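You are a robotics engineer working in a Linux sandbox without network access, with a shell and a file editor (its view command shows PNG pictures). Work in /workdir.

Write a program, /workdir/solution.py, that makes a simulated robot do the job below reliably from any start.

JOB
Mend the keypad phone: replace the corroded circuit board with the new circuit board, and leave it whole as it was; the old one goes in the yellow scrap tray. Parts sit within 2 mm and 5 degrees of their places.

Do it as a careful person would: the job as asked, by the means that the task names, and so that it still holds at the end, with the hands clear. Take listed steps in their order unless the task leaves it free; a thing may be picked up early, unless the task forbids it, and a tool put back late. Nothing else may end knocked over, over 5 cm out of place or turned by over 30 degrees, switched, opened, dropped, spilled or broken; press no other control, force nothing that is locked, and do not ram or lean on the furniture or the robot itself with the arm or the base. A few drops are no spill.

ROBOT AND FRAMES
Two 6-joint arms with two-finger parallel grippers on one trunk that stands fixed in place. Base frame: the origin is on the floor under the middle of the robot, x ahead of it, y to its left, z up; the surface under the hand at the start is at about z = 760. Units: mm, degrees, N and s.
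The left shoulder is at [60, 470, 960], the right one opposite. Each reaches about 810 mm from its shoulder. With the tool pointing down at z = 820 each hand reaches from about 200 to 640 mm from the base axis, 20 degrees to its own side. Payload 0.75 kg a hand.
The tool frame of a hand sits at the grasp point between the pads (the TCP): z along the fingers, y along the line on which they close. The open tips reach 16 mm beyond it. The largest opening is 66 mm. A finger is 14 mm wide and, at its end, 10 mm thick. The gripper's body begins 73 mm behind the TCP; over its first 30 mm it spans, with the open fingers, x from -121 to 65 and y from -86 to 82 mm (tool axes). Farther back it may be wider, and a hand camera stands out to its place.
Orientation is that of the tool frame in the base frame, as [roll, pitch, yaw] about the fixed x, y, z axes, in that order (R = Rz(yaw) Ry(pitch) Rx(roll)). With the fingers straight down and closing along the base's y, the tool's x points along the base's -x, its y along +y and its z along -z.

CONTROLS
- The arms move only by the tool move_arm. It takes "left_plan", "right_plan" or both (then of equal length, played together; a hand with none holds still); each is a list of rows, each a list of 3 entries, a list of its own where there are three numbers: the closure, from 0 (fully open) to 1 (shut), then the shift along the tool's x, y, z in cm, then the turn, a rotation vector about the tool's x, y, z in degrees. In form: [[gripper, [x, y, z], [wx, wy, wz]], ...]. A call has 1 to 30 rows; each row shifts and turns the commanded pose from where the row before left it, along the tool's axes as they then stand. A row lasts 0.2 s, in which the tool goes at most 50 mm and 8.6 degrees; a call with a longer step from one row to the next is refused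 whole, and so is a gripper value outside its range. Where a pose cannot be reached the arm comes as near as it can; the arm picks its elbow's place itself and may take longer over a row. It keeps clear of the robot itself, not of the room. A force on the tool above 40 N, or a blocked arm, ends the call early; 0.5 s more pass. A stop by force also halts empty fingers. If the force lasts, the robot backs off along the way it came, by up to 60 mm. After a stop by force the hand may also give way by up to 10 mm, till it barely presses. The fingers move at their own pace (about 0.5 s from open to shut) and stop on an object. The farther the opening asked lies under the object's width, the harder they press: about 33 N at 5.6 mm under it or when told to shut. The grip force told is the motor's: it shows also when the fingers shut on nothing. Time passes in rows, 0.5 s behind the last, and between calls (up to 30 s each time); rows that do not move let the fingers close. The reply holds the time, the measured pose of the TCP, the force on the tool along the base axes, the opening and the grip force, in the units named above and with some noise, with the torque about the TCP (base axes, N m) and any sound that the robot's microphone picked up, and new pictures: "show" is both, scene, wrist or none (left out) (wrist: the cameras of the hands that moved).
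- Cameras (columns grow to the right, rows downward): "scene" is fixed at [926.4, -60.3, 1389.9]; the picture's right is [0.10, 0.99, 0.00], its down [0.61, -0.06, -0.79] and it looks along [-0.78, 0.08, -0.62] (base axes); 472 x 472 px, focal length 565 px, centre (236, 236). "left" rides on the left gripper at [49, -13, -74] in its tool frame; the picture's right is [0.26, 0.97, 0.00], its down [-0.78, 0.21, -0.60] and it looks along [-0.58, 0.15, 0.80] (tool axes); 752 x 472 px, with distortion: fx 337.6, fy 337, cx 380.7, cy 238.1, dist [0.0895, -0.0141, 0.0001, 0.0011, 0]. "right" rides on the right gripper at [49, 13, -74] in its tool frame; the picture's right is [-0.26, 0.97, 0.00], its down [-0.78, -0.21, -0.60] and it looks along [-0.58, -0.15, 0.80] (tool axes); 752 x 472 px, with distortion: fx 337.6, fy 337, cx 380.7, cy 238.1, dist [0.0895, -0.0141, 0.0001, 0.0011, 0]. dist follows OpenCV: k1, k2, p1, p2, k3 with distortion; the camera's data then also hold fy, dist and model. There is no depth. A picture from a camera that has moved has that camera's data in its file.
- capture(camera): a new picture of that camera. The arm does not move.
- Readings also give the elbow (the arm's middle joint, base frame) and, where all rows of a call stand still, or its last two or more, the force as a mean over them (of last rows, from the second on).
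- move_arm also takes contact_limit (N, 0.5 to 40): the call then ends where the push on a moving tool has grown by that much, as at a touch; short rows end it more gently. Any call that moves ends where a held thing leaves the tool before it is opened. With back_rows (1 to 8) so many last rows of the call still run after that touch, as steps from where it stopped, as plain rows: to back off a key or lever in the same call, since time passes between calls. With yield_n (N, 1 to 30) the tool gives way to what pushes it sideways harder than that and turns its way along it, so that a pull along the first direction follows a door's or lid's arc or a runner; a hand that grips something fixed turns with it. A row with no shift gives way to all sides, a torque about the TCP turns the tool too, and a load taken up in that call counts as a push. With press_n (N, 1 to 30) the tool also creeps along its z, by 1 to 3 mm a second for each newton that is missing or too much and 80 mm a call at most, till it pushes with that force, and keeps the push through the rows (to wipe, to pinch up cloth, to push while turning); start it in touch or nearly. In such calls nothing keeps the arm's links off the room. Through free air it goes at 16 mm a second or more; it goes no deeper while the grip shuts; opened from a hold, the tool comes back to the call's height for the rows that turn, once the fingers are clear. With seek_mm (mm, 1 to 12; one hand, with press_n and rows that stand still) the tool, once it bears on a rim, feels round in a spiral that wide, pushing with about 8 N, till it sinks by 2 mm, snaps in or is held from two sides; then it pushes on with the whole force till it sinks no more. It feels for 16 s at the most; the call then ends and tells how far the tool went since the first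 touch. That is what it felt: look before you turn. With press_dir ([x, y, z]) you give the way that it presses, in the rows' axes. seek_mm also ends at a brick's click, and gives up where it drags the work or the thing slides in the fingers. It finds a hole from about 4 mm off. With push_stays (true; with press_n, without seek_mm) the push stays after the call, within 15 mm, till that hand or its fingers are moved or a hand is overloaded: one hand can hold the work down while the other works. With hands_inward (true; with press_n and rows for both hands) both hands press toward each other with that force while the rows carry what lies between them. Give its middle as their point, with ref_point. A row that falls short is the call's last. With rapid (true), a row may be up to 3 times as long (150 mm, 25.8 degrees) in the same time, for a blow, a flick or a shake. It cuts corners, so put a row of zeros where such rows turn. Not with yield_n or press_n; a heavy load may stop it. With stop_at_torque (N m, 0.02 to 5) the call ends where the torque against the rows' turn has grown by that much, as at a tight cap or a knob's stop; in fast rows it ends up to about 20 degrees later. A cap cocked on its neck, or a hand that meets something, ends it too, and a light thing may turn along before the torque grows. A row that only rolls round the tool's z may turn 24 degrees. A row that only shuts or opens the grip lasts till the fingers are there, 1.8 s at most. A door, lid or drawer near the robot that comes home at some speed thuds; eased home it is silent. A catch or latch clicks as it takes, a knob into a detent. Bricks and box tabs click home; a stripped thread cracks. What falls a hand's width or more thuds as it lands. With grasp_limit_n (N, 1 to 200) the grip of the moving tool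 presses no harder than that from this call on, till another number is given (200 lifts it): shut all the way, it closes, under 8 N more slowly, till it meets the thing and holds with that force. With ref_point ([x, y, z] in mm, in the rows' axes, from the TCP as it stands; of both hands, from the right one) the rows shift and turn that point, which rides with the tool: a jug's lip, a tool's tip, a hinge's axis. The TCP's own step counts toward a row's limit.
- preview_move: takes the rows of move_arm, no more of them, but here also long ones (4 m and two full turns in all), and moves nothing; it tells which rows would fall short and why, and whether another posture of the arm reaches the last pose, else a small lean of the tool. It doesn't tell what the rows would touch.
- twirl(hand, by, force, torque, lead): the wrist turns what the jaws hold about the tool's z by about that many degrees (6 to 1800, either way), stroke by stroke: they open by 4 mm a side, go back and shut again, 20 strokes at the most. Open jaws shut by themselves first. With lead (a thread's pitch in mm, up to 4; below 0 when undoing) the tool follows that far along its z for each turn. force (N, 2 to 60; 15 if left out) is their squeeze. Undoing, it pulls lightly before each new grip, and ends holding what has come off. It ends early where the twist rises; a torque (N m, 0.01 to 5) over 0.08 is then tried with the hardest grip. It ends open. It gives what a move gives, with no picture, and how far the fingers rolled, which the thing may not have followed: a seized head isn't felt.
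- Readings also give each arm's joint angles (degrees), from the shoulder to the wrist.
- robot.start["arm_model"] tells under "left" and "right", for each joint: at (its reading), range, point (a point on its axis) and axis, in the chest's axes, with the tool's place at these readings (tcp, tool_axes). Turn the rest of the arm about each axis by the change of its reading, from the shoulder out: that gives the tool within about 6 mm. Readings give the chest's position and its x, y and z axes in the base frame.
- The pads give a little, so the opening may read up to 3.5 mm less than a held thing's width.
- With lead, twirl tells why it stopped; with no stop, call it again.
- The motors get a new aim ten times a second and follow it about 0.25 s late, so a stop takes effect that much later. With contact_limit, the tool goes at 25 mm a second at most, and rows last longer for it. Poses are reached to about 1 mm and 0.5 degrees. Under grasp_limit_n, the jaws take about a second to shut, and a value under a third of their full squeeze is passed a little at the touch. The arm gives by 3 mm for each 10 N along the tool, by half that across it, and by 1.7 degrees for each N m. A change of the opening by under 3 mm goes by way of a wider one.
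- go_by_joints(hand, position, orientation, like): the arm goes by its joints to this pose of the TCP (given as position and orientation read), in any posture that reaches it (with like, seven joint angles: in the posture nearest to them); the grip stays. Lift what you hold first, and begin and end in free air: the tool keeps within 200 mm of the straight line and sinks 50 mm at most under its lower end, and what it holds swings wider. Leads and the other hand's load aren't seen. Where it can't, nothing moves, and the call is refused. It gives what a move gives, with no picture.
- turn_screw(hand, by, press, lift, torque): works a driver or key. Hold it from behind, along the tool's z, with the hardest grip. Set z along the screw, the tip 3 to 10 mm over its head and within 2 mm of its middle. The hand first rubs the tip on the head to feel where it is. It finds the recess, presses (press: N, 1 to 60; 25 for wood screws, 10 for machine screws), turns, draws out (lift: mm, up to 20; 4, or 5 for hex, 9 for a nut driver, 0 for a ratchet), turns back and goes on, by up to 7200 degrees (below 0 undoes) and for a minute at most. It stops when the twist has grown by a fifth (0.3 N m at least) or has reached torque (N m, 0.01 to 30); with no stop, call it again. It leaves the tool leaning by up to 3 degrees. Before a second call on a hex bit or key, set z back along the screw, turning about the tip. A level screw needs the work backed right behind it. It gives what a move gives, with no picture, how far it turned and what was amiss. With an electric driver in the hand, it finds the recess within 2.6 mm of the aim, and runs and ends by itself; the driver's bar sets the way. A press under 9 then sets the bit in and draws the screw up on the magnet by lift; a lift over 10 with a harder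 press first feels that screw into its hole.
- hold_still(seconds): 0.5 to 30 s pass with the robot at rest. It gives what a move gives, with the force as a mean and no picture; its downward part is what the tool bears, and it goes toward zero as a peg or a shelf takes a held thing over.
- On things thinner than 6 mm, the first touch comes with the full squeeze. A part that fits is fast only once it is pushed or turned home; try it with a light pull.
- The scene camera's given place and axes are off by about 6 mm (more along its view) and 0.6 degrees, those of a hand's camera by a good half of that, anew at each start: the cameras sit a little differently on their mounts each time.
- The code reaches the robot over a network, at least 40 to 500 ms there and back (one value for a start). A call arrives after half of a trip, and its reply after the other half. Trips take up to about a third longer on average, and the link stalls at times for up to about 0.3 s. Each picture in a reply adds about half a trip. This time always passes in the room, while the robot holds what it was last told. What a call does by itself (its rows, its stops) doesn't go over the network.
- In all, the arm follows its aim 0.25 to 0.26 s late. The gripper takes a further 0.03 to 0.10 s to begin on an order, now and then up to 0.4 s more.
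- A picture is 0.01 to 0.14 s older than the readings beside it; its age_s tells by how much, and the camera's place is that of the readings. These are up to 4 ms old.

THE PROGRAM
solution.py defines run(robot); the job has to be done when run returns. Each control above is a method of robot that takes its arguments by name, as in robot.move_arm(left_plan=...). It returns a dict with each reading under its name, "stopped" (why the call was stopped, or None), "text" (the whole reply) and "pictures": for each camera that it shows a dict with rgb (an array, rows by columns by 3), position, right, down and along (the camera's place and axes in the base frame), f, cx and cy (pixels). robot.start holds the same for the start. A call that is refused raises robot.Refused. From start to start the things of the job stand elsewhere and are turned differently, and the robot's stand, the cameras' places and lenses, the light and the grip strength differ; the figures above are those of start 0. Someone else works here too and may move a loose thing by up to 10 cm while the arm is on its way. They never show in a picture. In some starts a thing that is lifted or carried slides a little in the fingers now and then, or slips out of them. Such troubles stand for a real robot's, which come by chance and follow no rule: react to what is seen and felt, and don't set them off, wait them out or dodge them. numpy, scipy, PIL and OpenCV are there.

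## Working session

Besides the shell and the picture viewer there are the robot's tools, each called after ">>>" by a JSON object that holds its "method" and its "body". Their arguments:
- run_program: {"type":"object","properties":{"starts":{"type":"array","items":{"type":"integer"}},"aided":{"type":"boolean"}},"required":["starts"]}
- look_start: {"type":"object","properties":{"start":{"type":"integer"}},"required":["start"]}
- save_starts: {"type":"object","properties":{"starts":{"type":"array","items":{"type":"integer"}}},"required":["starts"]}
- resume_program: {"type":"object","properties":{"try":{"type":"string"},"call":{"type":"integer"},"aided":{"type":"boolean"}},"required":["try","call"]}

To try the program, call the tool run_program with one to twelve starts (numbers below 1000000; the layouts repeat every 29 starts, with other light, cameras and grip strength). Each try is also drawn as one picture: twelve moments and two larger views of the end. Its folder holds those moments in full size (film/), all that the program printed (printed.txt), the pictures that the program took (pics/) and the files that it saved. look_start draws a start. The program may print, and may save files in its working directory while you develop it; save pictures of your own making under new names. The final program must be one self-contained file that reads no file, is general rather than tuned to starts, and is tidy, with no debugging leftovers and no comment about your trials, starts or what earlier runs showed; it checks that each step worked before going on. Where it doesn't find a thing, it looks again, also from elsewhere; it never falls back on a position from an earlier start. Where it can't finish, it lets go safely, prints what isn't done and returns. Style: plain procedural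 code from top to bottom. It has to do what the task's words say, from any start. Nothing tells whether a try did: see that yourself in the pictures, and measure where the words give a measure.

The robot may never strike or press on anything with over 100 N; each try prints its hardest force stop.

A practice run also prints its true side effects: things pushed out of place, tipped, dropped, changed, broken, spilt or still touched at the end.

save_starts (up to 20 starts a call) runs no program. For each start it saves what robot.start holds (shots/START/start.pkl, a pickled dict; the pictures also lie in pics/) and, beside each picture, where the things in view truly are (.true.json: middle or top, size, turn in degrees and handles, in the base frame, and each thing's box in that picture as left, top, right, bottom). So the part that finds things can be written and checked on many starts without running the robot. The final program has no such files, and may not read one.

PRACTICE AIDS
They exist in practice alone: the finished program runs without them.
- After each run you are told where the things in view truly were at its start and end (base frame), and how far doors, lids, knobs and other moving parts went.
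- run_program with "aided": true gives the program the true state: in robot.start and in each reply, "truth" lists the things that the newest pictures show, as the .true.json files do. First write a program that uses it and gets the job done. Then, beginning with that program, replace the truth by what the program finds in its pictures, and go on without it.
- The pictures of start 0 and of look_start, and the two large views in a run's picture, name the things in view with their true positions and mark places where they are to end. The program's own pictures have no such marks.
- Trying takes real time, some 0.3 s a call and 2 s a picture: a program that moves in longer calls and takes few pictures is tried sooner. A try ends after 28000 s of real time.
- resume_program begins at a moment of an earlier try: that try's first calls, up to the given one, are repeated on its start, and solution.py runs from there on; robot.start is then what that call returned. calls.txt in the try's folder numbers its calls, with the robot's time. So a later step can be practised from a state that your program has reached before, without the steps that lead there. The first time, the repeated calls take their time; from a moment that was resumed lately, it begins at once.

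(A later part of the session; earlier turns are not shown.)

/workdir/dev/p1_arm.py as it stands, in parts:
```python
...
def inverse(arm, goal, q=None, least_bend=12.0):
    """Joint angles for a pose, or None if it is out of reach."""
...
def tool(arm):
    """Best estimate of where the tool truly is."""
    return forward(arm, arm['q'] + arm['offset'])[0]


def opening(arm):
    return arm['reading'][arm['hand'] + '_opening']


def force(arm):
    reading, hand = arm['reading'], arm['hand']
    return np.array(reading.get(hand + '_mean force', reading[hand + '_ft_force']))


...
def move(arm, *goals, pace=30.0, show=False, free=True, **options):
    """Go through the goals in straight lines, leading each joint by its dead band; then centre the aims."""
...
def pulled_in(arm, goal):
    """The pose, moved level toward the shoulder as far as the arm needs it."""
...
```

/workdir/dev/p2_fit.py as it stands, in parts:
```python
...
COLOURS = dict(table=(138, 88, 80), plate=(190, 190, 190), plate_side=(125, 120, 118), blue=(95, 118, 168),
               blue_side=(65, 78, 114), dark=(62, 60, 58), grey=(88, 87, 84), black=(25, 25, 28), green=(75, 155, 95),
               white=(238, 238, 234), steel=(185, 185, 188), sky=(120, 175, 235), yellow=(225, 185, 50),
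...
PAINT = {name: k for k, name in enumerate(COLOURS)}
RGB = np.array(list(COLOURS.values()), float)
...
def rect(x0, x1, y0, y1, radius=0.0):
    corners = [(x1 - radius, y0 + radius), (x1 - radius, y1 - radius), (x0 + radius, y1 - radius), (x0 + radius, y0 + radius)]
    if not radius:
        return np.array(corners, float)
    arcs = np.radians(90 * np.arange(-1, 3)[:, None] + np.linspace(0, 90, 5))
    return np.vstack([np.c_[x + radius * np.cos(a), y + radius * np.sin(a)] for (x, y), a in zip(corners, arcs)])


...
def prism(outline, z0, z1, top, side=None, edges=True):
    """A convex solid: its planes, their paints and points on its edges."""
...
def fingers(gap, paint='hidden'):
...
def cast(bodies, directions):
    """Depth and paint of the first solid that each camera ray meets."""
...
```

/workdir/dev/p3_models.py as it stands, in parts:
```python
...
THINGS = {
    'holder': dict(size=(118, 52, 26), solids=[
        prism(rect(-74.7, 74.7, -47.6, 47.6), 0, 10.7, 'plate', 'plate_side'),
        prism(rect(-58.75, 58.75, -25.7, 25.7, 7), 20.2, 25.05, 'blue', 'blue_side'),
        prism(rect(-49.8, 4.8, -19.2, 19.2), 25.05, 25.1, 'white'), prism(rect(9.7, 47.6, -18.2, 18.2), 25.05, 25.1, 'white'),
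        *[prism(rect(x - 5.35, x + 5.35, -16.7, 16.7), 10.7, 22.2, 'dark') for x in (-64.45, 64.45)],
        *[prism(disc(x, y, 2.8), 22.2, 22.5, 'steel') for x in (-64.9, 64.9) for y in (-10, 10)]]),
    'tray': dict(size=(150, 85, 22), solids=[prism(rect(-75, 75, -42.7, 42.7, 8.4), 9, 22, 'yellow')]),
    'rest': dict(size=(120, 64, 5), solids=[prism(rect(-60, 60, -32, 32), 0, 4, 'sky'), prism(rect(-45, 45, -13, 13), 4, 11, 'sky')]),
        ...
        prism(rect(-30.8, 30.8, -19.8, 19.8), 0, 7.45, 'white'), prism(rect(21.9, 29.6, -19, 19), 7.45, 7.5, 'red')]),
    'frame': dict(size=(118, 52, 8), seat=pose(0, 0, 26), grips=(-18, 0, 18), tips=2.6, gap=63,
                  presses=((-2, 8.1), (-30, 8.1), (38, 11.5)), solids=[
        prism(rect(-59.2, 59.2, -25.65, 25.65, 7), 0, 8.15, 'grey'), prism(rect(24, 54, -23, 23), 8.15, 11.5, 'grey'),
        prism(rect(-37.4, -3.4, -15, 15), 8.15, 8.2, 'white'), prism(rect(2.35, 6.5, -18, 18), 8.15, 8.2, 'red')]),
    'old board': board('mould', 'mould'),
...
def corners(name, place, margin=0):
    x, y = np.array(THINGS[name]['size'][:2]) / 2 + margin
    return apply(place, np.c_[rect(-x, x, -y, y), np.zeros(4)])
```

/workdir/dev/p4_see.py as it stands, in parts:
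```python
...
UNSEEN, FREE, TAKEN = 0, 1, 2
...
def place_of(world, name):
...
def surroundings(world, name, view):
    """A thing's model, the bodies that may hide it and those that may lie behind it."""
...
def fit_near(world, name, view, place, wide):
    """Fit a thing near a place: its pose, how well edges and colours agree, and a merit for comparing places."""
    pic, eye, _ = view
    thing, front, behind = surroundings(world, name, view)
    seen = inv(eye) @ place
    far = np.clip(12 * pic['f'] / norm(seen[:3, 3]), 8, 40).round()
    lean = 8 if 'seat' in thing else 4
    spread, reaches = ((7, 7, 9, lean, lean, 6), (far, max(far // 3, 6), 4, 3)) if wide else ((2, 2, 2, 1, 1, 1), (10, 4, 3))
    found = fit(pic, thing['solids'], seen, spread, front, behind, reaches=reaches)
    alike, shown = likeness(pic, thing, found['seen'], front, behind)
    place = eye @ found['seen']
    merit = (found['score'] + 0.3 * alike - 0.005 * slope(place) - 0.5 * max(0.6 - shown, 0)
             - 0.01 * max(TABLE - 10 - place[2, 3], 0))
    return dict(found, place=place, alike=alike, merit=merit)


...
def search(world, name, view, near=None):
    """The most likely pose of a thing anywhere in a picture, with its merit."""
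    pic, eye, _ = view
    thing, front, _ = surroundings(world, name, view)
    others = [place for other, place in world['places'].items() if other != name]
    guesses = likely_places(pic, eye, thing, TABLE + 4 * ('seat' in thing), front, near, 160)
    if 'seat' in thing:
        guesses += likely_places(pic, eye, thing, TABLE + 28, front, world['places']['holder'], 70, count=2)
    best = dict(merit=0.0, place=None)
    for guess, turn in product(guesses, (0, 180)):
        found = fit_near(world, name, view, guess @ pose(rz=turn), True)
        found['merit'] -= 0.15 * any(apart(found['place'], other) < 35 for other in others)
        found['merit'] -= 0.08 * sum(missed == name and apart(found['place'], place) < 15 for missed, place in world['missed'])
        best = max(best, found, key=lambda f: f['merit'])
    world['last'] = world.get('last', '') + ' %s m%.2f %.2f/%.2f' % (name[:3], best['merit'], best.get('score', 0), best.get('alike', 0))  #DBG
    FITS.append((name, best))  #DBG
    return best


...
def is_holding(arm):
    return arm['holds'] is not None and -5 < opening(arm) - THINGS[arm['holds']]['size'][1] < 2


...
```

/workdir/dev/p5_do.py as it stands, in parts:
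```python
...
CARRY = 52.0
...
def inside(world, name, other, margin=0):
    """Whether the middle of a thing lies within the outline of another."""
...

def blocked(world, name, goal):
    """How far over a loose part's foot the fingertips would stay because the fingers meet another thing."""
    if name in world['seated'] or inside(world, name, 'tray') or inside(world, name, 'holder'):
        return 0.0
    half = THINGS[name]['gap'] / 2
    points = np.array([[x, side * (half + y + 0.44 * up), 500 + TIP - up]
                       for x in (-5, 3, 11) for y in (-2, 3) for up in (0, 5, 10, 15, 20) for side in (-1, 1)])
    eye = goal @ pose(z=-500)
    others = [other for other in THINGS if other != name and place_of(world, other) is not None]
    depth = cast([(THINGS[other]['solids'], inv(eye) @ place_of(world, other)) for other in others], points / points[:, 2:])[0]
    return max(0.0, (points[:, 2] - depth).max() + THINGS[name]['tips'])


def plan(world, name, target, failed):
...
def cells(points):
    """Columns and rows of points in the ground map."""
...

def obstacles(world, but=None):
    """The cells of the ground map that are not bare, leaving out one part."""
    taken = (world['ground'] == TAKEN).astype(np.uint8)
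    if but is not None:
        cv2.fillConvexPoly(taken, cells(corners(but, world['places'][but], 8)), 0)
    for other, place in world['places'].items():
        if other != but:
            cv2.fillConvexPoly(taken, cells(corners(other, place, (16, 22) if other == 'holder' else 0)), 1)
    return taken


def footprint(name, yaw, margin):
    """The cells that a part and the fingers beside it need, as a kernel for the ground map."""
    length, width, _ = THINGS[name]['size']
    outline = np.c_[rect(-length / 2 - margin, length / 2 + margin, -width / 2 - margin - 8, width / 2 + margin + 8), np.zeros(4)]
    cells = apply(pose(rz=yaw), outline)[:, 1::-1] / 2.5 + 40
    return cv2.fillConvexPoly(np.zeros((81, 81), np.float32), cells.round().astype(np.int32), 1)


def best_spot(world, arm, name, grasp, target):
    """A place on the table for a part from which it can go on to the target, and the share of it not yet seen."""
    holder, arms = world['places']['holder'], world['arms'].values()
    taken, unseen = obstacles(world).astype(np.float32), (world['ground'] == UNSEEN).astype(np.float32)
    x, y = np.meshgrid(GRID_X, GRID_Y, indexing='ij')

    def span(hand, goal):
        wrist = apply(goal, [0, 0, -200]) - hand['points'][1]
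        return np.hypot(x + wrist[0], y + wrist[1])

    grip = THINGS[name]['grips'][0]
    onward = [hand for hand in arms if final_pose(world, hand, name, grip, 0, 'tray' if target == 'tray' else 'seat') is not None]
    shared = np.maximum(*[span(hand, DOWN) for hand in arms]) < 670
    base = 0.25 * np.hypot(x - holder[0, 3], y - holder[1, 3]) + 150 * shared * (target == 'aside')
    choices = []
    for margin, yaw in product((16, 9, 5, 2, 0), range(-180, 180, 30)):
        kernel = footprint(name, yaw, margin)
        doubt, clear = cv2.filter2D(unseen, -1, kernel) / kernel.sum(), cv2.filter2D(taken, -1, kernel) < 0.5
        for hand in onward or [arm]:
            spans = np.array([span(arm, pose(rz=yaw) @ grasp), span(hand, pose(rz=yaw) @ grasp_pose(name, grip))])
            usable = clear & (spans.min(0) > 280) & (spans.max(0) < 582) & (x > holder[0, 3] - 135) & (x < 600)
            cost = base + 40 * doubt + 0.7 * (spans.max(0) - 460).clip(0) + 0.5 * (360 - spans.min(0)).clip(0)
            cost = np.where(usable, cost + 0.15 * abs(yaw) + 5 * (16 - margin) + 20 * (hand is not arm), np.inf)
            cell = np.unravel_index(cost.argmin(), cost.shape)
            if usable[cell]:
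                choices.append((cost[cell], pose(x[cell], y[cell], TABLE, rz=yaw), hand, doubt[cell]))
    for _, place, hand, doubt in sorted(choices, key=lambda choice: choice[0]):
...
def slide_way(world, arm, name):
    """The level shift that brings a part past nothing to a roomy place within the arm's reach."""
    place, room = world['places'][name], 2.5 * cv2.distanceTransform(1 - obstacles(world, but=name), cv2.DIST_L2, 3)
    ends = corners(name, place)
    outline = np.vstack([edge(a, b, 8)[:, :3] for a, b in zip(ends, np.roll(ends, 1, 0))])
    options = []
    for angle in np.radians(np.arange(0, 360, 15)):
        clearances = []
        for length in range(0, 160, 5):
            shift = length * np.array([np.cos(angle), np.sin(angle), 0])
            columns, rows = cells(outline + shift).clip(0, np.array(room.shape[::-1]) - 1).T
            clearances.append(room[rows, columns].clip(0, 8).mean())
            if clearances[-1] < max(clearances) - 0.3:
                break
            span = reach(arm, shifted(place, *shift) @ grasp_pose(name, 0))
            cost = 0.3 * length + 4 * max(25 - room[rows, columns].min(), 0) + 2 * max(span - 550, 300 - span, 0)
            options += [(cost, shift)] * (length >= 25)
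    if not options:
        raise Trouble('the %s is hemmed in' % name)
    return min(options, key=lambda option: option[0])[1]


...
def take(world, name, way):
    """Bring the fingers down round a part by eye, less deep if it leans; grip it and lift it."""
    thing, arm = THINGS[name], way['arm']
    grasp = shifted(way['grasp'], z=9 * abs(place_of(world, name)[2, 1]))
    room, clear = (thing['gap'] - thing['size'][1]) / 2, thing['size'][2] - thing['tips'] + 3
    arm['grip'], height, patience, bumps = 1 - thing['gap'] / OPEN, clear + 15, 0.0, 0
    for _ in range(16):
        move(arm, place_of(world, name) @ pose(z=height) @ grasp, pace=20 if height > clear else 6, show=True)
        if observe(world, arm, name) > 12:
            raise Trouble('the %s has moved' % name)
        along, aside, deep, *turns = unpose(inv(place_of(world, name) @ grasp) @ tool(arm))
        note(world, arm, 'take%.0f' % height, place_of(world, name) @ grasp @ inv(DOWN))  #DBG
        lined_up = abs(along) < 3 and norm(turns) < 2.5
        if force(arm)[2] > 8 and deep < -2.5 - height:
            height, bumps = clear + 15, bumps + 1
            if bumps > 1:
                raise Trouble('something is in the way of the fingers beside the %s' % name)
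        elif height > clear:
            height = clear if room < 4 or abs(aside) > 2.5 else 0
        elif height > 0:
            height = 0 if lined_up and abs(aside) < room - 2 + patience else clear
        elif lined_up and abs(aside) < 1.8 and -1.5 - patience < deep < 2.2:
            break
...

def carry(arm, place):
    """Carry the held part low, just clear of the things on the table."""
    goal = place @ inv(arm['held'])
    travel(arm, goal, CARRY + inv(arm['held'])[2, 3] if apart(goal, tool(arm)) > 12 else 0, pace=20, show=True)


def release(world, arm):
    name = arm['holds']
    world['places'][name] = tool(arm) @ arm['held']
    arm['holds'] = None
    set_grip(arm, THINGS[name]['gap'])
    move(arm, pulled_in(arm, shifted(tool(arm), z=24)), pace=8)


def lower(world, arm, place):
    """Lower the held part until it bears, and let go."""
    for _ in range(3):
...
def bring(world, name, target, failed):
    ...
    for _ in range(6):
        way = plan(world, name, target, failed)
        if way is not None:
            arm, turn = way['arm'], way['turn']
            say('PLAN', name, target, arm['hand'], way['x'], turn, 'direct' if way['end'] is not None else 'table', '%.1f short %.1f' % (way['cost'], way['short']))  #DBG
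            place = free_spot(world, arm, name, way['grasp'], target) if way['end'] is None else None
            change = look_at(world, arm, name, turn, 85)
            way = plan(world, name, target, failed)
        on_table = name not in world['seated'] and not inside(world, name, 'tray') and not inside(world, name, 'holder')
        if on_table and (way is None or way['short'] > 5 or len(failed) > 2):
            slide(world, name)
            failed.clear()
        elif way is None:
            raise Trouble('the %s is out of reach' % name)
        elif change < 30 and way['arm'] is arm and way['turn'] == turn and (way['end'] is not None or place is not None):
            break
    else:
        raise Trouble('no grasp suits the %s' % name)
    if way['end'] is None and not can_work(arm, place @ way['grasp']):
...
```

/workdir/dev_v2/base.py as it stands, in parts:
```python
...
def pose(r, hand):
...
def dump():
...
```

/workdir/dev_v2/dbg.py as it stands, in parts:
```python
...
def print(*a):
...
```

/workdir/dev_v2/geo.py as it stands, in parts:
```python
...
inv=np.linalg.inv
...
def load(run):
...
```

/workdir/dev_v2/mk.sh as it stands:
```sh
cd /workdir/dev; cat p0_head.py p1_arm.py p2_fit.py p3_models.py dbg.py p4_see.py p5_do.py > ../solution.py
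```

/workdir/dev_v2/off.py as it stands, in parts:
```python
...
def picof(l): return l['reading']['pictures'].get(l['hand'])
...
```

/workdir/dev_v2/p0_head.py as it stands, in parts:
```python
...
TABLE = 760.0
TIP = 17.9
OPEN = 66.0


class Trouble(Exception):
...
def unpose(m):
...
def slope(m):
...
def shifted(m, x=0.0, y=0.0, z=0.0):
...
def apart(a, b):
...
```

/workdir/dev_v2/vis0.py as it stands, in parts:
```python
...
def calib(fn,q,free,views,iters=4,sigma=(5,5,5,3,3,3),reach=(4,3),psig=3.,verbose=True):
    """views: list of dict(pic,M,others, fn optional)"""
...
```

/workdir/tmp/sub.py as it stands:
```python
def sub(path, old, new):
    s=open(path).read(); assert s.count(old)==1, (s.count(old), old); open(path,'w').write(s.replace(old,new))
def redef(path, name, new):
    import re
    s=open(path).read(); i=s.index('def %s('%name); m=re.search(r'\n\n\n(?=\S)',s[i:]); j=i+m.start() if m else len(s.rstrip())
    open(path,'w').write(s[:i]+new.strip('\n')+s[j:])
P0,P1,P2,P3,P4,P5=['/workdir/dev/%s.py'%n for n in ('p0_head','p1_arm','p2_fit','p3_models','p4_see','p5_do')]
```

View /workdir/tmp/a.png

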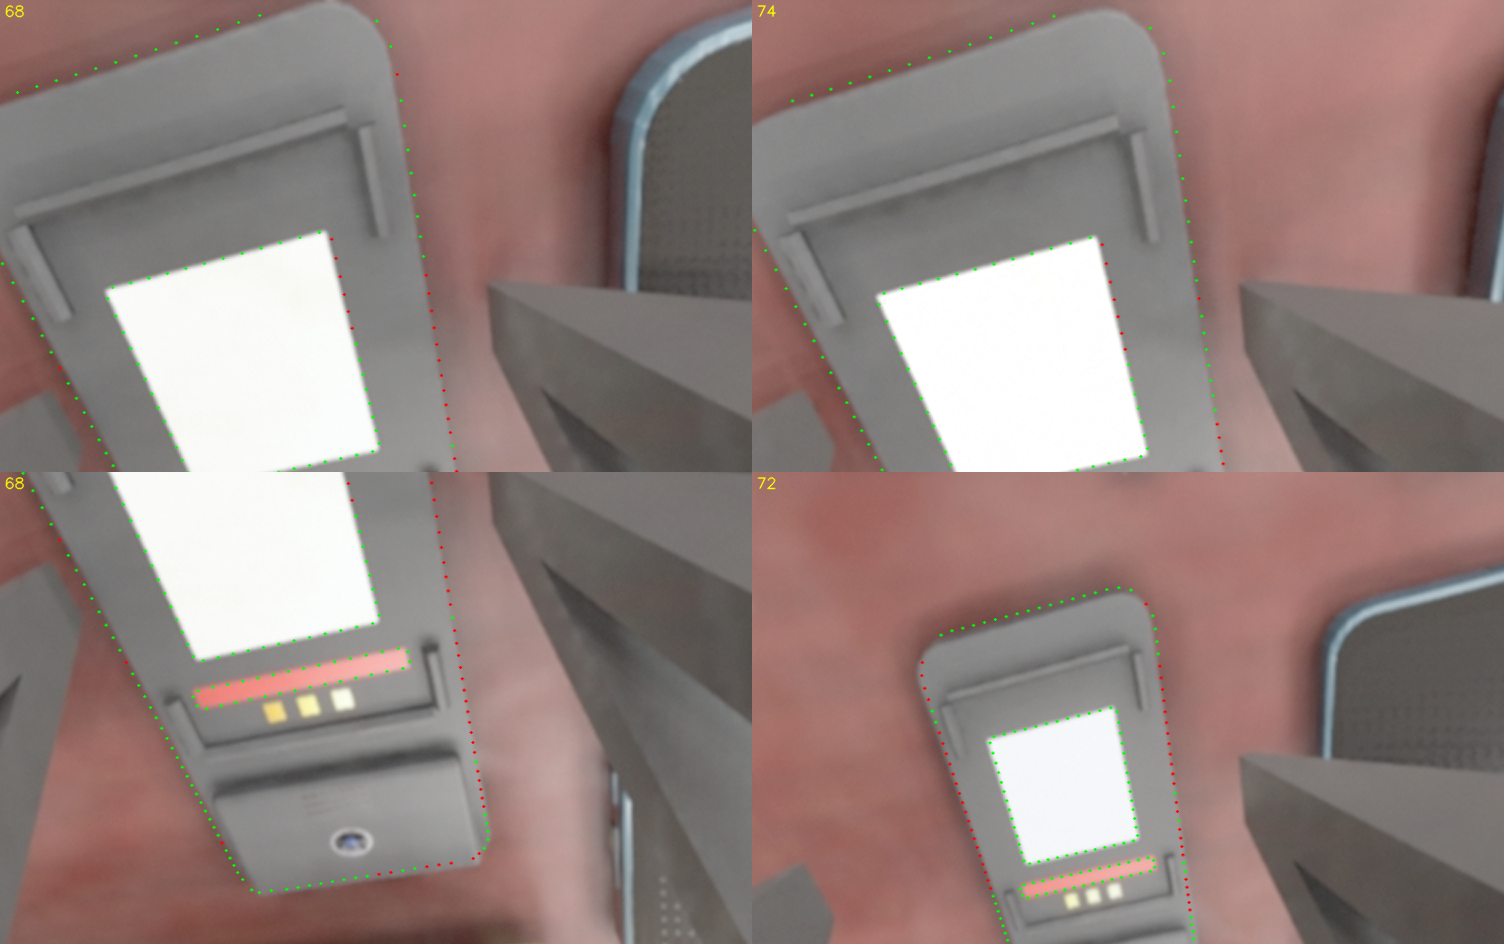

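```bash
cd /workdir; cat > tmp/h.py <<'E'
exec(open('/workdir/dev/off.py').read())
import glob,json,time
FITS=[]
def say(*a): pass
exec(open('/workdir/dev/p4_see.py').read())
def entry(l):
    w=dict(places=dict(l['places']),seated=list(l['seated']),lost={},missed=[])
    riders={'fingers':(fingers(l['reading'][l['hand']+'_opening']),inv(l['mount']))}
    if l['holds']: riders[l['holds']]=THINGS[l['holds']]['solids'],inv(l['mount'])@l['held']
    return w,(picof(l),l['tool']@l['mount'],riders)
def entries(pat):
    for f in sorted(glob.glob('/workdir/runs/%s/log.pkl'%pat)):
        for k,l in enumerate(pickle.load(open(f,'rb'))):
            if l['reading'].get('pictures') and picof(l) is not None: yield f.split('/')[-2],k,l
E
cat > tmp/h1.py <<'E'
exec(open('/workdir/tmp/h.py').read())
E=[]
for pat in ('028*','029*','03*'):
  for r,k,l in entries(pat):
    if (l['tag'] in ('look','take23','take0','take8') and 'frame' in l['places'] and any(n=='frame' for n,f in l['fits']) and slope(l['places']['frame'])<5) or (l['holds']=='frame' and l['tag'] in('lift','seat8','seat3')):
        l=dict(l); l.pop('fits'); E.append((r,k,l))
pickle.dump(E,open('tmp/F.pkl','wb')); print(len(E))
E
python tmp/h1.py; cat > tmp/h2.py <<'E'
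exec(open('/workdir/tmp/h.py').read())
E=pickle.load(open('tmp/F.pkl','rb'))
def ev(label):
    R=[]
    for r,k,l in E:
        w,v=entry(l); g=l['places'].get('frame') if l['holds']!='frame' else l['tool']@l['held']
        f=fit_near(w,'frame',v,g,False); f=fit_near(w,'frame',v,f['place'],False)
        R.append((r,l['tag'],l['holds']=='frame',f['score'],(f['place']-g)[2,3],l['places'].get('frame',g)[2,3]<775))
    for nm,sel in (('table',lambda x:not x[2] and x[5]),('seat',lambda x:not x[2] and not x[5]),('held',lambda x:x[2])):
        a=np.array([x[3:5] for x in R if sel(x)]); print(label,nm,len(a),'score',np.percentile(a[:,0],[5,50]),'dz',np.percentile(a[:,1],[5,50,95]))
if __name__=='__main__':
    ev('base')
    for g in (105,120):
        RGB[PAINT['grey']]=g,g,g-2; ev('g%d'%g)
E
python tmp/h2.py
```

```text
153
base table 66 score [0.67 0.8 ] dz [-0.1  -0.    0.17]
base seat 23 score [0.92 0.94] dz [-0.02 -0.    0.01]
base held 64 score [0.86 0.93] dz [-0.1   0.    0.05]
g105 table 66 score [0.77 0.87] dz [-1.11 -0.11  1.  ]
g105 seat 23 score [0.87 0.94] dz [-0.29 -0.03  0.07]
g105 held 64 score [0.87 0.93] dz [-0.34 -0.02  0.07]
g120 table 66 score [0.83 0.93] dz [-1.82 -0.3   0.44]
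g120 seat 23 score [0.87 0.93] dz [-0.23 -0.05  0.12]
g120 held 64 score [0.87 0.92] dz [-0.43 -0.04  0.19]
```

```bash
cd /workdir; cat > tmp/h3.py <<'E'
exec(open('/workdir/tmp/h2.py').read().split("if __name__")[0])
for g in (130,140):
    RGB[PAINT['grey']]=g,g,g-2; ev('g%d'%g)
RGB[PAINT['grey']]=125,125,123
def fr(q):
    return [prism(rect(-q['L'], q['L'], -q['W'], q['W'], 7), 0, q['h'], 'grey'), prism(rect(24, 54, -23, 23), q['h'], 11.5, 'grey'),
        prism(rect(q['a'], q['b'], -q['w'], q['w']), q['h'], q['h']+.05, 'white'), prism(rect(q['c'], q['d'], -q['e'], q['e']), q['h'], q['h']+.05, 'red')]
q=dict(L=59.2,W=25.65,h=8.15,a=-37.4,b=-3.4,w=15,c=2.35,d=6.5,e=18)
V=[]
for r,k,l in E[::2]:
    w,v=entry(l); g=l['places'].get('frame') if l['holds']!='frame' else l['tool']@l['held']
    if l['holds']=='frame' and l['tag']!='lift' or g[2,3]<775:
        f=fit_near(w,'frame',v,g,False); _,front,behind=surroundings(w,'frame',v)
        V.append(dict(pic=v[0],seen=f['seen'],others=front,fn=fr))
q,fs=calib(q,['L','h','a','b','w','c','d','e'],V)
E
python tmp/h3.py | cut -c1-220 | head -8
```

```text
g130 table 66 score [0.85 0.93] dz [-2.29 -0.42  0.14]
g130 seat 23 score [0.9  0.93] dz [-0.22 -0.05  0.08]
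g130 held 64 score [0.86 0.91] dz [-0.48 -0.04  0.21]
g140 table 66 score [0.86 0.92] dz [-2.78 -0.55  0.12]
g140 seat 23 score [0.9  0.92] dz [-0.2  -0.01  0.16]
g140 held 64 score [0.84 0.91] dz [-0.53 -0.04  0.24]
L=58.97(0.06), h=6.95(0.04), a=-37.39(0.06), b=-3.41(0.06), w=14.90(0.01), c=2.25(0.06), d=6.59(0.05), e=17.94(0.02)
share [1.   0.97 0.61 0.56 0.99 1.   1.   0.99 0.59 0.99 1.   0.99 0.97 0.87 0.57 1.   0.99 0.57 0.63 0.99 0.98 0.95 0.58 0.57 0.99 0.99 0.99 0.62 1.   0.96 0.97 0.96 0.56 1.   0.99 0.99 0.99 1.   0.99
```

```bash
cd /workdir; python - <<'E'
exec(open('/workdir/tmp/sub.py').read())
sub(P2,"grey=(88, 87, 84)","grey=(128, 128, 126)")
sub(P3,"""'frame': dict(size=(118, 52, 8), seat=pose(0, 0, 26), grips=(-18, 0, 18), tips=2.6, gap=63,
                  presses=((-2, 8.1), (-30, 8.1), (38, 11.5)), solids=[
        prism(rect(-59.2, 59.2, -25.65, 25.65, 7), 0, 8.15, 'grey'), prism(rect(24, 54, -23, 23), 8.15, 11.5, 'grey'),
        prism(rect(-37.4, -3.4, -15, 15), 8.15, 8.2, 'white'), prism(rect(2.35, 6.5, -18, 18), 8.15, 8.2, 'red')]),""",
"""'frame': dict(size=(118, 52, 7), seat=pose(0, 0, 26), grips=(-18, 0, 18), tips=2.0, gap=63,
                  presses=((-2, 7), (-30, 7), (38, 11)), solids=[
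        prism(rect(-59, 59, -25.65, 25.65, 7), 0, 7, 'grey'), prism(rect(24, 54, -23, 23), 7, 11, 'grey'),
        prism(rect(-37.4, -3.4, -14.9, 14.9), 7, 7.05, 'white'), prism(rect(2.25, 6.6, -18, 18), 7, 7.05, 'red')]),""")
E
cat > tmp/h4.py <<'E'
exec(open('/workdir/tmp/h.py').read())
from collections import defaultdict
R=defaultdict(list)
for pat in ('028*','03[23]*'):
  prev=[]
  for r,k,l in entries(pat):
    if l['tag']=='check':
        name=[n for n in ('new board','frame','battery','cover') if n not in l['seated']][0]
        if 'old board' in l['seated'] or name not in l['places']: continue
        w,v=entry(l); p=fit_near(w,name,v,w['places'][name],False)['place']; p=fit_near(w,name,v,p,False)['place']; w['places'][name]=p
        h=fit_near(w,'holder',v,w['places']['holder'],False)['place']
        d=unpose(inv(h@THINGS[name]['seat'])@p)
        second=(r,name) in prev; prev.append((r,name))
        if abs(d[:2]).max()<3: R[name,second].append(d[:3])
    if l['tag']=='take0' and 'old board' in l['seated'] and any(n=='holder' for n,f in l['fits']):
        name=l['seated'][-1]; w,v=entry(l); w['seated'].pop(); p=w['places']['holder']@THINGS[name]['seat']
        p=fit_near(w,name,v,p,False)['place']; w['places'][name]=p; h=fit_near(w,'holder',v,w['places']['holder'],False)['place']
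        R[name,'orig'].append(unpose(inv(h@THINGS[name]['seat'])@p)[:3])
for k,a in R.items(): a=np.array(a); print(k,len(a),'xy',np.median(a[:,:2],0),'z',np.percentile(a[:,2],[0,25,50,75,100]))
E
python tmp/h4.py
```

```text
('cover', 'orig') 20 xy [-0.29 -0.04] z [-0.24 -0.    0.04  0.25  0.51]
('battery', 'orig') 19 xy [0.41 0.05] z [-0.74 -0.64 -0.6  -0.58 -0.49]
('frame', 'orig') 21 xy [0.11 0.03] z [0.1  0.25 0.29 0.37 0.53]
('old board', 'orig') 18 xy [ 0.26 -0.16] z [-0.73 -0.66 -0.64 -0.6  -0.52]
('new board', False) 10 xy [ 0.31 -0.01] z [-1.24 -1.19 -1.09 -0.9  -0.64]
('frame', False) 10 xy [-0.32 -0.04] z [1.56 1.99 2.01 2.13 2.38]
('frame', True) 10 xy [-0.24 -0.04] z [0.43 0.66 0.8  0.97 1.1 ]
('battery', False) 9 xy [0.29 0.08] z [-0.3   0.05  0.09  0.1   0.16]
('cover', False) 9 xy [-0.14 -0.09] z [0.   1.33 1.57 1.83 1.92]
('cover', True) 10 xy [-0.2  -0.14] z [-0.21  0.2   0.41  0.74  1.54]
```

```bash
cd /workdir; python - <<'E'
exec(open('/workdir/tmp/sub.py').read())
sub(P3,"'frame': dict(size=(118, 52, 7), seat=pose(0, 0, 26), grips=(-18, 0, 18), tips=2.0,","'frame': dict(size=(118, 52, 7), seat=pose(0, 0, 26.5), grips=(-18, 0, 18), tips=1.8,")
sub(P4,"-5 < opening(arm) - THINGS","-9 < opening(arm) - THINGS")
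sub(P0,"OPEN = 66.0\n","OPEN = 66.0\nFINGER = 10.0\n")
redef(P5,'blocked','''
def blocked(world, name, goal):
    """How far over a loose part's foot the fingertips would stay because the fingers meet another thing."""
    if name in world['seated']:
        return 0.0
    half = THINGS[name]['gap'] / 2
    tips = np.array([[x, side * (half + y), 500 + TIP] for x in (-6, 3, 11) for y in (-1, 3, 7, FINGER + 1) for side in (-1, 1)])
    eye, bodies = goal @ pose(z=-500), []
    for other, thing in THINGS.items():
        if other != name and place_of(world, other) is not None:
            bodies.append((thing.get('walls', thing['solids']), inv(eye) @ place_of(world, other)))
    return max(0.0, 500 + TIP + THINGS[name]['tips'] - cast(bodies, tips / (500 + TIP))[0].min())
''')
sub(P3,"""    'tray': dict(size=(150, 85, 22), solids=[prism(rect(-75, 75, -42.7, 42.7, 8.4), 9, 22, 'yellow')]),""",
"""    'tray': dict(size=(150, 85, 22), solids=[prism(rect(-75, 75, -42.7, 42.7, 8.4), 9, 22, 'yellow')], walls=[
        prism(rect(*sides), 0, 22, 'yellow') for sides in ((-75, -70, -43, 43), (70, 75, -43, 43), (-75, 75, -43, -38), (-75, 75, 38, 43))]),""")
redef(P5,'obstacles','''
def obstacles(world, but=None, brink=True):
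    """The cells of the ground map that are not bare; one part, or what is off the table's brink, may be left out."""
    taken = ((world['ground'] == TAKEN) & (brink | np.logical_or.accumulate(world['ground'] == FREE))).astype(np.uint8)
    if but is not None:
        cv2.fillConvexPoly(taken, cells(corners(but, world['places'][but], 8)), 0)
    for other, place in world['places'].items():
        if other != but:
            cv2.fillConvexPoly(taken, cells(corners(other, place, (16, 22) if other == 'holder' else 0)), 1)
    return taken
''')
redef(P5,'footprint','''
def covered(grid, name, yaw, margin):
    """For each cell as the middle of a part, the share of the part and a margin round it that lies on marked cells."""
    outline = (corners(name, pose(rz=yaw), margin)[:, 1::-1] / 2.5 + 40).round().astype(np.int32)
    kernel = cv2.fillConvexPoly(np.zeros((81, 81), np.float32), outline, 1)
    return cv2.filter2D(grid.astype(np.float32), -1, kernel / kernel.sum())
''')
sub(P5,"""    taken, unseen = obstacles(world).astype(np.float32), (world['ground'] == UNSEEN).astype(np.float32)
""","""    taken, standing_up, unseen = obstacles(world), obstacles(world, brink=False), world['ground'] == UNSEEN
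    beside = (THINGS[name]['gap'] - THINGS[name]['size'][1]) / 2 + FINGER
""")
sub(P5,"""        kernel = footprint(name, yaw, margin)
        doubt, clear = cv2.filter2D(unseen, -1, kernel) / kernel.sum(), cv2.filter2D(taken, -1, kernel) < 0.5
""","""        doubt = covered(unseen, name, yaw, margin + 4)
        clear = covered(taken, name, yaw, margin + 4) + covered(standing_up, name, yaw, (margin, margin + beside)) < 2e-4
""")
sub(P5,"0.25 * np.hypot(x - holder[0, 3], y - holder[1, 3]) + 150","0.25 * np.abs(np.hypot(x - holder[0, 3], y - holder[1, 3]) - 200) + 150")
sub(P5,"""            options += [(cost, shift)] * (length >= 25)""","""            options += [(cost, shift)] * int(length >= 25 and span < 585)""")
redef(P5,'carry','''
def carry(arm, place):
    """Carry the held part low and, on a longer way, end first: if it slips, its long sides stay free for the fingers."""
    here, goal = tool(arm), place @ inv(arm['held'])
    height, turns = CARRY + inv(arm['held'])[2, 3], []
    if apart(here, goal) > 80:
        way = goal[:2, 3] - here[:2, 3]
        for half in (0, 180):
            turned = pose(0, 0, TABLE + CARRY, rz=np.degrees(np.arctan2(way[1], way[0])) + half) @ inv(arm['held'])
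            ends = [pulled_in(arm, shifted(turned, *(end - turned)[:2, 3])) for end in (here, goal)]
            joints = [inverse(arm, end) for end in (*ends, goal)]
            if all(q is not None and abs(q[5]) < 155 for q in joints):
                turns.append((abs(joints[0][5] - arm['q'][5]) + abs(joints[2][5] - joints[1][5]), ends))
    via = min(turns, key=lambda turn: turn[0], default=(0, []))[1]
    travel(arm, goal, height if apart(here, goal) > 12 else 0, via, pace=20, show=True)
''')
redef(P1,'travel','''
def travel(arm, goal, height, via=(), **options):
    """Go up to a height over the table, across, and down to the goal."""
    up, down = ([pulled_in(arm, shifted(m, z=TABLE + height - m[2, 3]))] if m[2, 3] < TABLE + height - 3 else []
                for m in (tool(arm), goal))
    return move(arm, *up, *via, *down, goal, **options)
''')
sub(P5,"""    thing, arm = THINGS[name], way['arm']
    grasp = shifted(way['grasp'], z=9 * abs(place_of(world, name)[2, 1]))
    room, clear = (thing['gap'] - thing['size'][1]) / 2, thing['size'][2] - thing['tips'] + 3
""","""    thing, arm, grasp, roll = THINGS[name], way['arm'], way['grasp'], place_of(world, name)[2, 1]
    room, clear = (thing['gap'] - thing['size'][1]) / 2, thing['size'][2] - thing['tips'] + 3
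    if abs(roll) > 0.1:
        grasp, room = shifted(grasp, 0, np.sign(roll) * (room - 3), np.clip(11 * abs(roll) - thing['tips'] - 1.5, 0, 2.7)), 3
""")
sub(P5,"""        if force(arm)[2] > 8 and deep < -2.5 - height:
""","""        bears, overlap = force(arm)[2] > 6, thing['size'][2] - (inv(place_of(world, name)) @ tool(arm))[2, 3] + TIP
        if height == 0 and bears and lined_up and abs(aside) < 1.8 and overlap > 1.2:
            break
        if force(arm)[2] > 8 and deep < -2.5 - height:
""")
sub(P5,"""        on_table = name not in world['seated'] and not inside(world, name, 'tray') and not inside(world, name, 'holder')
        if on_table and (way is None or way['short'] > 5 or len(failed) > 2):""","""        on_table = name not in world['seated'] and not inside(world, name, 'tray') and not inside(world, name, 'holder')
        if on_table and (way is None or way['short'] > THINGS[name]['size'][2] - 1.5 and slope(place_of(world, name)) < 5
                         or len(failed) > 2):""")
sub(P4,"- 0.005 * slope(place)","- 0.003 * slope(place)")
sub(P4,"""        best = max(best, found, key=lambda f: f['merit'])
    world['last']""","""        best = max(best, found, key=lambda f: f['merit'])
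    world['last']""")
E
grep -n "def spot" -A32 dev/p4_see.py | head -40
```

```text
74:def spot(world, name, view, guess, afresh=False):
75-    """The pose in which a picture shows a thing near a guess, or None; afresh, it may also lie end for end."""
76-    fits = [] if afresh else [fit_near(world, name, view, guess, False)]
77-    if afresh or fits[0]['score'] < 0.82:
78-        fits.append(fit_near(world, name, view, guess, True))
79-    if afresh:
80-        turned = fit_near(world, name, view, guess @ pose(rz=180), True)
81-        fits = [turned] if turned['score'] > fits[0]['score'] + 0.02 else fits
82-        fits.append(fit_near(world, name, view, fits[0]['place'], True))
83-    best = max(fits, key=lambda f: f['score'])
84-    world['last'] = world.get('last', '') + ' %s %.2f/%.2f' % (name[:3], best['score'], best['alike'])  #DBG
85-    FITS.append((name, best))  #DBG
86-    return best['place'] if best['score'] > 0.58 and best['alike'] > 0.3 else None
87-
88-
89-def search(world, name, view, near=None):
90-    """The most likely pose of a thing anywhere in a picture, with its merit."""
91-    pic, eye, _ = view
92-    thing, front, _ = surroundings(world, name, view)
93-    others = [place for other, place in world['places'].items() if other != name]
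94-    guesses = likely_places(pic, eye, thing, TABLE + 4 * ('seat' in thing), front, near, 160)
95-    if 'seat' in thing:
96-        guesses += likely_places(pic, eye, thing, TABLE + 28, front, world['places']['holder'], 70, count=2)
97-    best = dict(merit=0.0, place=None)
98-    for guess, turn in product(guesses, (0, 180)):
99-        found = fit_near(world, name, view, guess @ pose(rz=turn), True)
100-        found['merit'] -= 0.15 * any(apart(found['place'], other) < 35 for other in others)
101-        found['merit'] -= 0.08 * sum(missed == name and apart(found['place'], place) < 15 for missed, place in world['missed'])
102-        best = max(best, found, key=lambda f: f['merit'])
103-    world['last'] = world.get('last', '') + ' %s m%.2f %.2f/%.2f' % (name[:3], best['merit'], best.get('score', 0), best.get('alike', 0))  #DBG
104-    FITS.append((name, best))  #DBG
105-    return best
106-
```

```bash
cd /workdir; sh dev/mk.sh; python -c "import solution"; wc -l dev/p*.py dev/dbg.py solution.py; cat dev/p0_head.py dev/p1_arm.py
```

```text
    69 dev/p0_head.py
   180 dev/p1_arm.py
   230 dev/p2_fit.py
    49 dev/p3_models.py
   295 dev/p4_see.py
   506 dev/p5_do.py
    25 dev/dbg.py
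  1354 solution.py
  2708 total
from itertools import product

import cv2
import numpy as np
from numpy.linalg import inv, norm
from scipy.ndimage import gaussian_filter1d, maximum_filter, maximum_filter1d
from scipy.spatial import ConvexHull

TABLE = 760.0
TIP = 17.9
OPEN = 66.0
FINGER = 10.0


class Trouble(Exception):
    """A step did not work."""


# ---------------------------------------------------------------- poses (4 x 4, mm and degrees)

def pose(x=0.0, y=0.0, z=0.0, rx=0.0, ry=0.0, rz=0.0):
    m = np.eye(4)
    m[:3, :3] = cv2.Rodrigues(np.radians([rx, ry, rz]))[0]
    m[:3, 3] = x, y, z
    return m


def unpose(m):
    r = m[:3, :3]
    axis = np.array([r[2, 1] - r[1, 2], r[0, 2] - r[2, 0], r[1, 0] - r[0, 1]]) / 2
    cos = (np.trace(r) - 1) / 2
    if cos < -0.9:
        return np.r_[m[:3, 3], np.degrees(cv2.Rodrigues(np.ascontiguousarray(r))[0].ravel())]
    return np.r_[m[:3, 3], axis * np.degrees(np.arctan2(norm(axis), cos)) / max(norm(axis), 1e-12)]


def apply(m, points):
    return np.asarray(points, float) @ m[:3, :3].T + m[:3, 3]


def heading(m):
    return np.degrees(np.arctan2(m[1, 0], m[0, 0]))


def slope(m):
    return np.degrees(np.arccos(np.clip(m[2, 2], -1, 1)))


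def wrap(angle):
    return (angle + 180) % 360 - 180


def shifted(m, x=0.0, y=0.0, z=0.0):
    return pose(x, y, z) @ m


def level(m, z):
    return pose(m[0, 3], m[1, 3], z, rz=heading(m))


def apart(a, b):
    return norm(a[:2, 3] - b[:2, 3])


def between(a, b, share):
    return a @ pose(*(unpose(inv(a) @ b) * share))


DOWN = pose(ry=180)


# ---------------------------------------------------------------- arms

JOINTS = [0, 1, 3, 4, 5, 6]
MOUNT = {'left': pose(48.55, -12.86, -73.33, -31.16, -24.01, 72.44),
         'right': pose(48.55, 12.86, -73.33, -25.66, -33.36, 100.8)}
SAG = np.array([0, -0.75, 0.1, 0, -0.15, 0])
FRICTION = np.array([0.12, 1.2, 0.33, 0.15, 0.28, 0.15])
FINE_LEAD = np.array([0.1, 0.7, 0.3, 0.0, 0.1, 0.5])


def make_arm(robot, hand):
    start, model = robot.start, robot.start['arm_model'][hand]
    chest = pose(*start['chest position'])
    chest[:3, :3] = np.array(start['chest axes']).T
    tool = pose(*model['tcp'])
    tool[:3, :3] = model['tool_axes']
    u, _, vt = np.linalg.svd(tool[:3, :3].T)
    tool[:3, :3] = u @ vt
    axes = np.array(model['axis'])[JOINTS] @ chest[:3, :3].T
    q = np.array(start[hand + '_joint angles'])[JOINTS]
    return dict(robot=robot, hand=hand, side=1 if hand == 'left' else -1, reading=start,
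                axes=axes / norm(axes, axis=1)[:, None], points=apply(chest, np.array(model['point'])[JOINTS]),
                at=np.array(model['at'])[JOINTS], range=np.array(model['range'])[JOINTS], tool=chest @ tool,
                q=q, aim=q.copy(), offset=np.zeros(6), grip=0.0, mount=MOUNT[hand], holds=None, held=None, heard='')


def forward(arm, q):
    """The tool's pose at these joint angles, and its change per degree of each joint."""
    m, axes, points = np.eye(4), [], []
    for axis, point, angle in zip(arm['axes'], arm['points'], q - arm['at']):
        axes.append(m[:3, :3] @ axis)
        points.append(apply(m, point))
        turn = pose(0, 0, 0, *(axis * angle))
        turn[:3, 3] = point - turn[:3, :3] @ point
        m = m @ turn
    m = m @ arm['tool']
    return m, np.c_[np.radians(np.cross(axes, m[:3, 3] - np.array(points))), axes].T


def inverse(arm, goal, q=None, least_bend=12.0):
    """Joint angles for a pose, or None if it is out of reach."""
    q = np.array([50.0, 30, 80, 0, 70, 0]) if q is None else q.copy()
    for _ in range(60):
        m, jac = forward(arm, q)
        error = np.r_[goal[:3, 3] - m[:3, 3], m[:3, :3] @ unpose(inv(m) @ goal)[3:]]
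        if norm(error) < 0.005:
            q[5] = wrap(q[5])
            inside = (q > arm['range'][:, 0] + 3).all() and (q < arm['range'][:, 1] - 3).all()
            return q if inside and q[2] > least_bend else None
        step = np.linalg.solve(jac.T @ jac + 1e-4 * np.eye(6), jac.T @ error)
        q += step * min(1, 15 / np.abs(step[:5]).max())
        q[2] = max(q[2], 3)
    return None


def tool(arm):
    """Best estimate of where the tool truly is."""
    return forward(arm, arm['q'] + arm['offset'])[0]


def opening(arm):
    return arm['reading'][arm['hand'] + '_opening']


def force(arm):
    reading, hand = arm['reading'], arm['hand']
    return np.array(reading.get(hand + '_mean force', reading[hand + '_ft_force']))


def take_reading(arm, reading):
    arm['reading'] = reading
    arm['heard'] += reading.get('heard', '')
    arm['q'] = np.array(reading[arm['hand'] + '_joint angles'])[JOINTS]
    return reading


def send(arm, aims, show=False, **options):
    """Send joint aims as rows of tool steps."""
    rows, last = [], forward(arm, arm['aim'])[0]
    for aim in aims:
        goal = forward(arm, aim)[0]
        step = unpose(inv(last) @ goal)
        count = int(max(norm(step[:3]) / 48, norm(step[3:]) / 8.3)) + 1
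        for k in range(count):
            step = unpose(inv(last) @ goal) / (count - k)
            rows.append([arm['grip'], (step[:3] / 10).tolist(), step[3:].tolist()])
            last = last @ pose(*step)
    arm['aim'] = aims[-1].copy()
    for k in range(0, len(rows), 30):
        picture = 'wrist' if show and k + 30 >= len(rows) else 'none'
        plan = {arm['hand'] + '_plan': rows[k:k + 30]}
        reading = take_reading(arm, arm['robot'].move_arm(show=picture, **plan, **options))
        if reading['stopped']:
            arm['aim'] = arm['q'] + SAG
            break
    return reading


def dead_band(arm, q):
    """Half the play that friction gives each joint; the shoulder's grows with the reach."""
    reach = norm(forward(arm, q)[0][:2, 3] - arm['points'][0, :2])
    return FRICTION * [1, 0.25 + reach / 690, 1, 1, 1, 1]


def move(arm, *goals, pace=30.0, show=False, free=True, **options):
    """Go through the goals in straight lines, leading each joint by its dead band; then centre the aims."""
    last, path = tool(arm), [arm['q'] + arm['offset']]
    for goal in goals:
        begin, end = path[-1], inverse(arm, goal)
        if end is None:
            raise Trouble('the %s hand cannot reach %s' % (arm['hand'], goal[:3, 3].round()))
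        turn = max(norm(unpose(inv(last) @ goal)[3:]), abs(end[5] - begin[5] - end[0] + begin[0]))
        count = int(max(norm(goal[:3, 3] - last[:3, 3]) / pace, turn / min(7.0, pace / 3))) + 1
        leans = [pose(rz=-heading(m)) @ m for m in (last, goal)]
        for share in np.arange(1, count + 1) / count:
            q = begin + share * (end - begin)
            via = pose(rz=heading(forward(arm, q)[0])) @ between(*leans, share)
            via[:3, 3] = last[:3, 3] + share * (goal[:3, 3] - last[:3, 3])
            straight = inverse(arm, via, q)
            path.append(q if straight is None else straight)
        last = goal
    path = np.array(path) - arm['offset']
    sweep = np.ptp(path, axis=0) * norm(forward(arm, path[-1])[1], axis=0)
    lead = FINE_LEAD + (1 - FINE_LEAD) * ((sweep - 1.5) / 2.5).clip(0, 1)
    way, aims = np.zeros(6), []
    for k in range(1, len(path)):
        ahead = path[min(k + 2, len(path) - 1)] - path[k - 1]
        way = np.where(np.abs(ahead) > 0.06, np.sign(ahead), way)
        aims.append(path[k] + SAG + lead * way * dead_band(arm, path[k]))
    reading = send(arm, aims + aims[-1:] * 2 + [path[-1] + SAG], show, **options)
    if reading['stopped'] and 'contact_limit' not in options:
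        raise Trouble('the %s hand was stopped: %s' % (arm['hand'], reading['stopped']))
    if free and not reading['stopped']:
        far = norm(tool(arm)[:3, 3] - last[:3, 3]) > 3.5
        arm['aim'] -= (path[-1] - arm['q']) * (0.7 if far else 0.3)
    return reading


def set_grip(arm, gap, show=False):
    arm['grip'] = float(np.clip(1 - gap / OPEN, 0, 1))
    return send(arm, [arm['aim']] * 3, show)


def touch_down(arm, goal, push):
    """Go straight down onto something that is expected at the goal, and on again after a stop in the air."""
    for _ in range(3):
        move(arm, shifted(goal, z=-16), pace=2.5, free=False, contact_limit=push)
        if force(arm)[2] > 2.5 or tool(arm)[2, 3] < goal[2, 3] - 1:
            return


def reach(arm, goal):
    """Distance from the shoulder to the wrist."""
    return norm(apply(goal, [0, 0, -200]) - arm['points'][1])


def can_work(arm, goal):
    if not 250 < reach(arm, goal) < 590 or reach(arm, shifted(goal, z=45)) > 592:
        return False
    q = inverse(arm, goal, least_bend=28)
    return q is not None and abs(q[5]) < 155


def pulled_in(arm, goal):
    """The pose, moved level toward the shoulder as far as the arm needs it."""
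    inward = (arm['points'][1, :2] - goal[:2, 3]) / norm(arm['points'][1, :2] - goal[:2, 3])
    for _ in range(150):
        if reach(arm, goal) < 592:
            break
        goal = shifted(goal, *(4 * inward))
    return goal


def travel(arm, goal, height, via=(), **options):
    """Go up to a height over the table, across, and down to the goal."""
    up, down = ([pulled_in(arm, shifted(m, z=TABLE + height - m[2, 3]))] if m[2, 3] < TABLE + height - 3 else []
                for m in (tool(arm), goal))
    return move(arm, *up, *via, *down, goal, **options)
```

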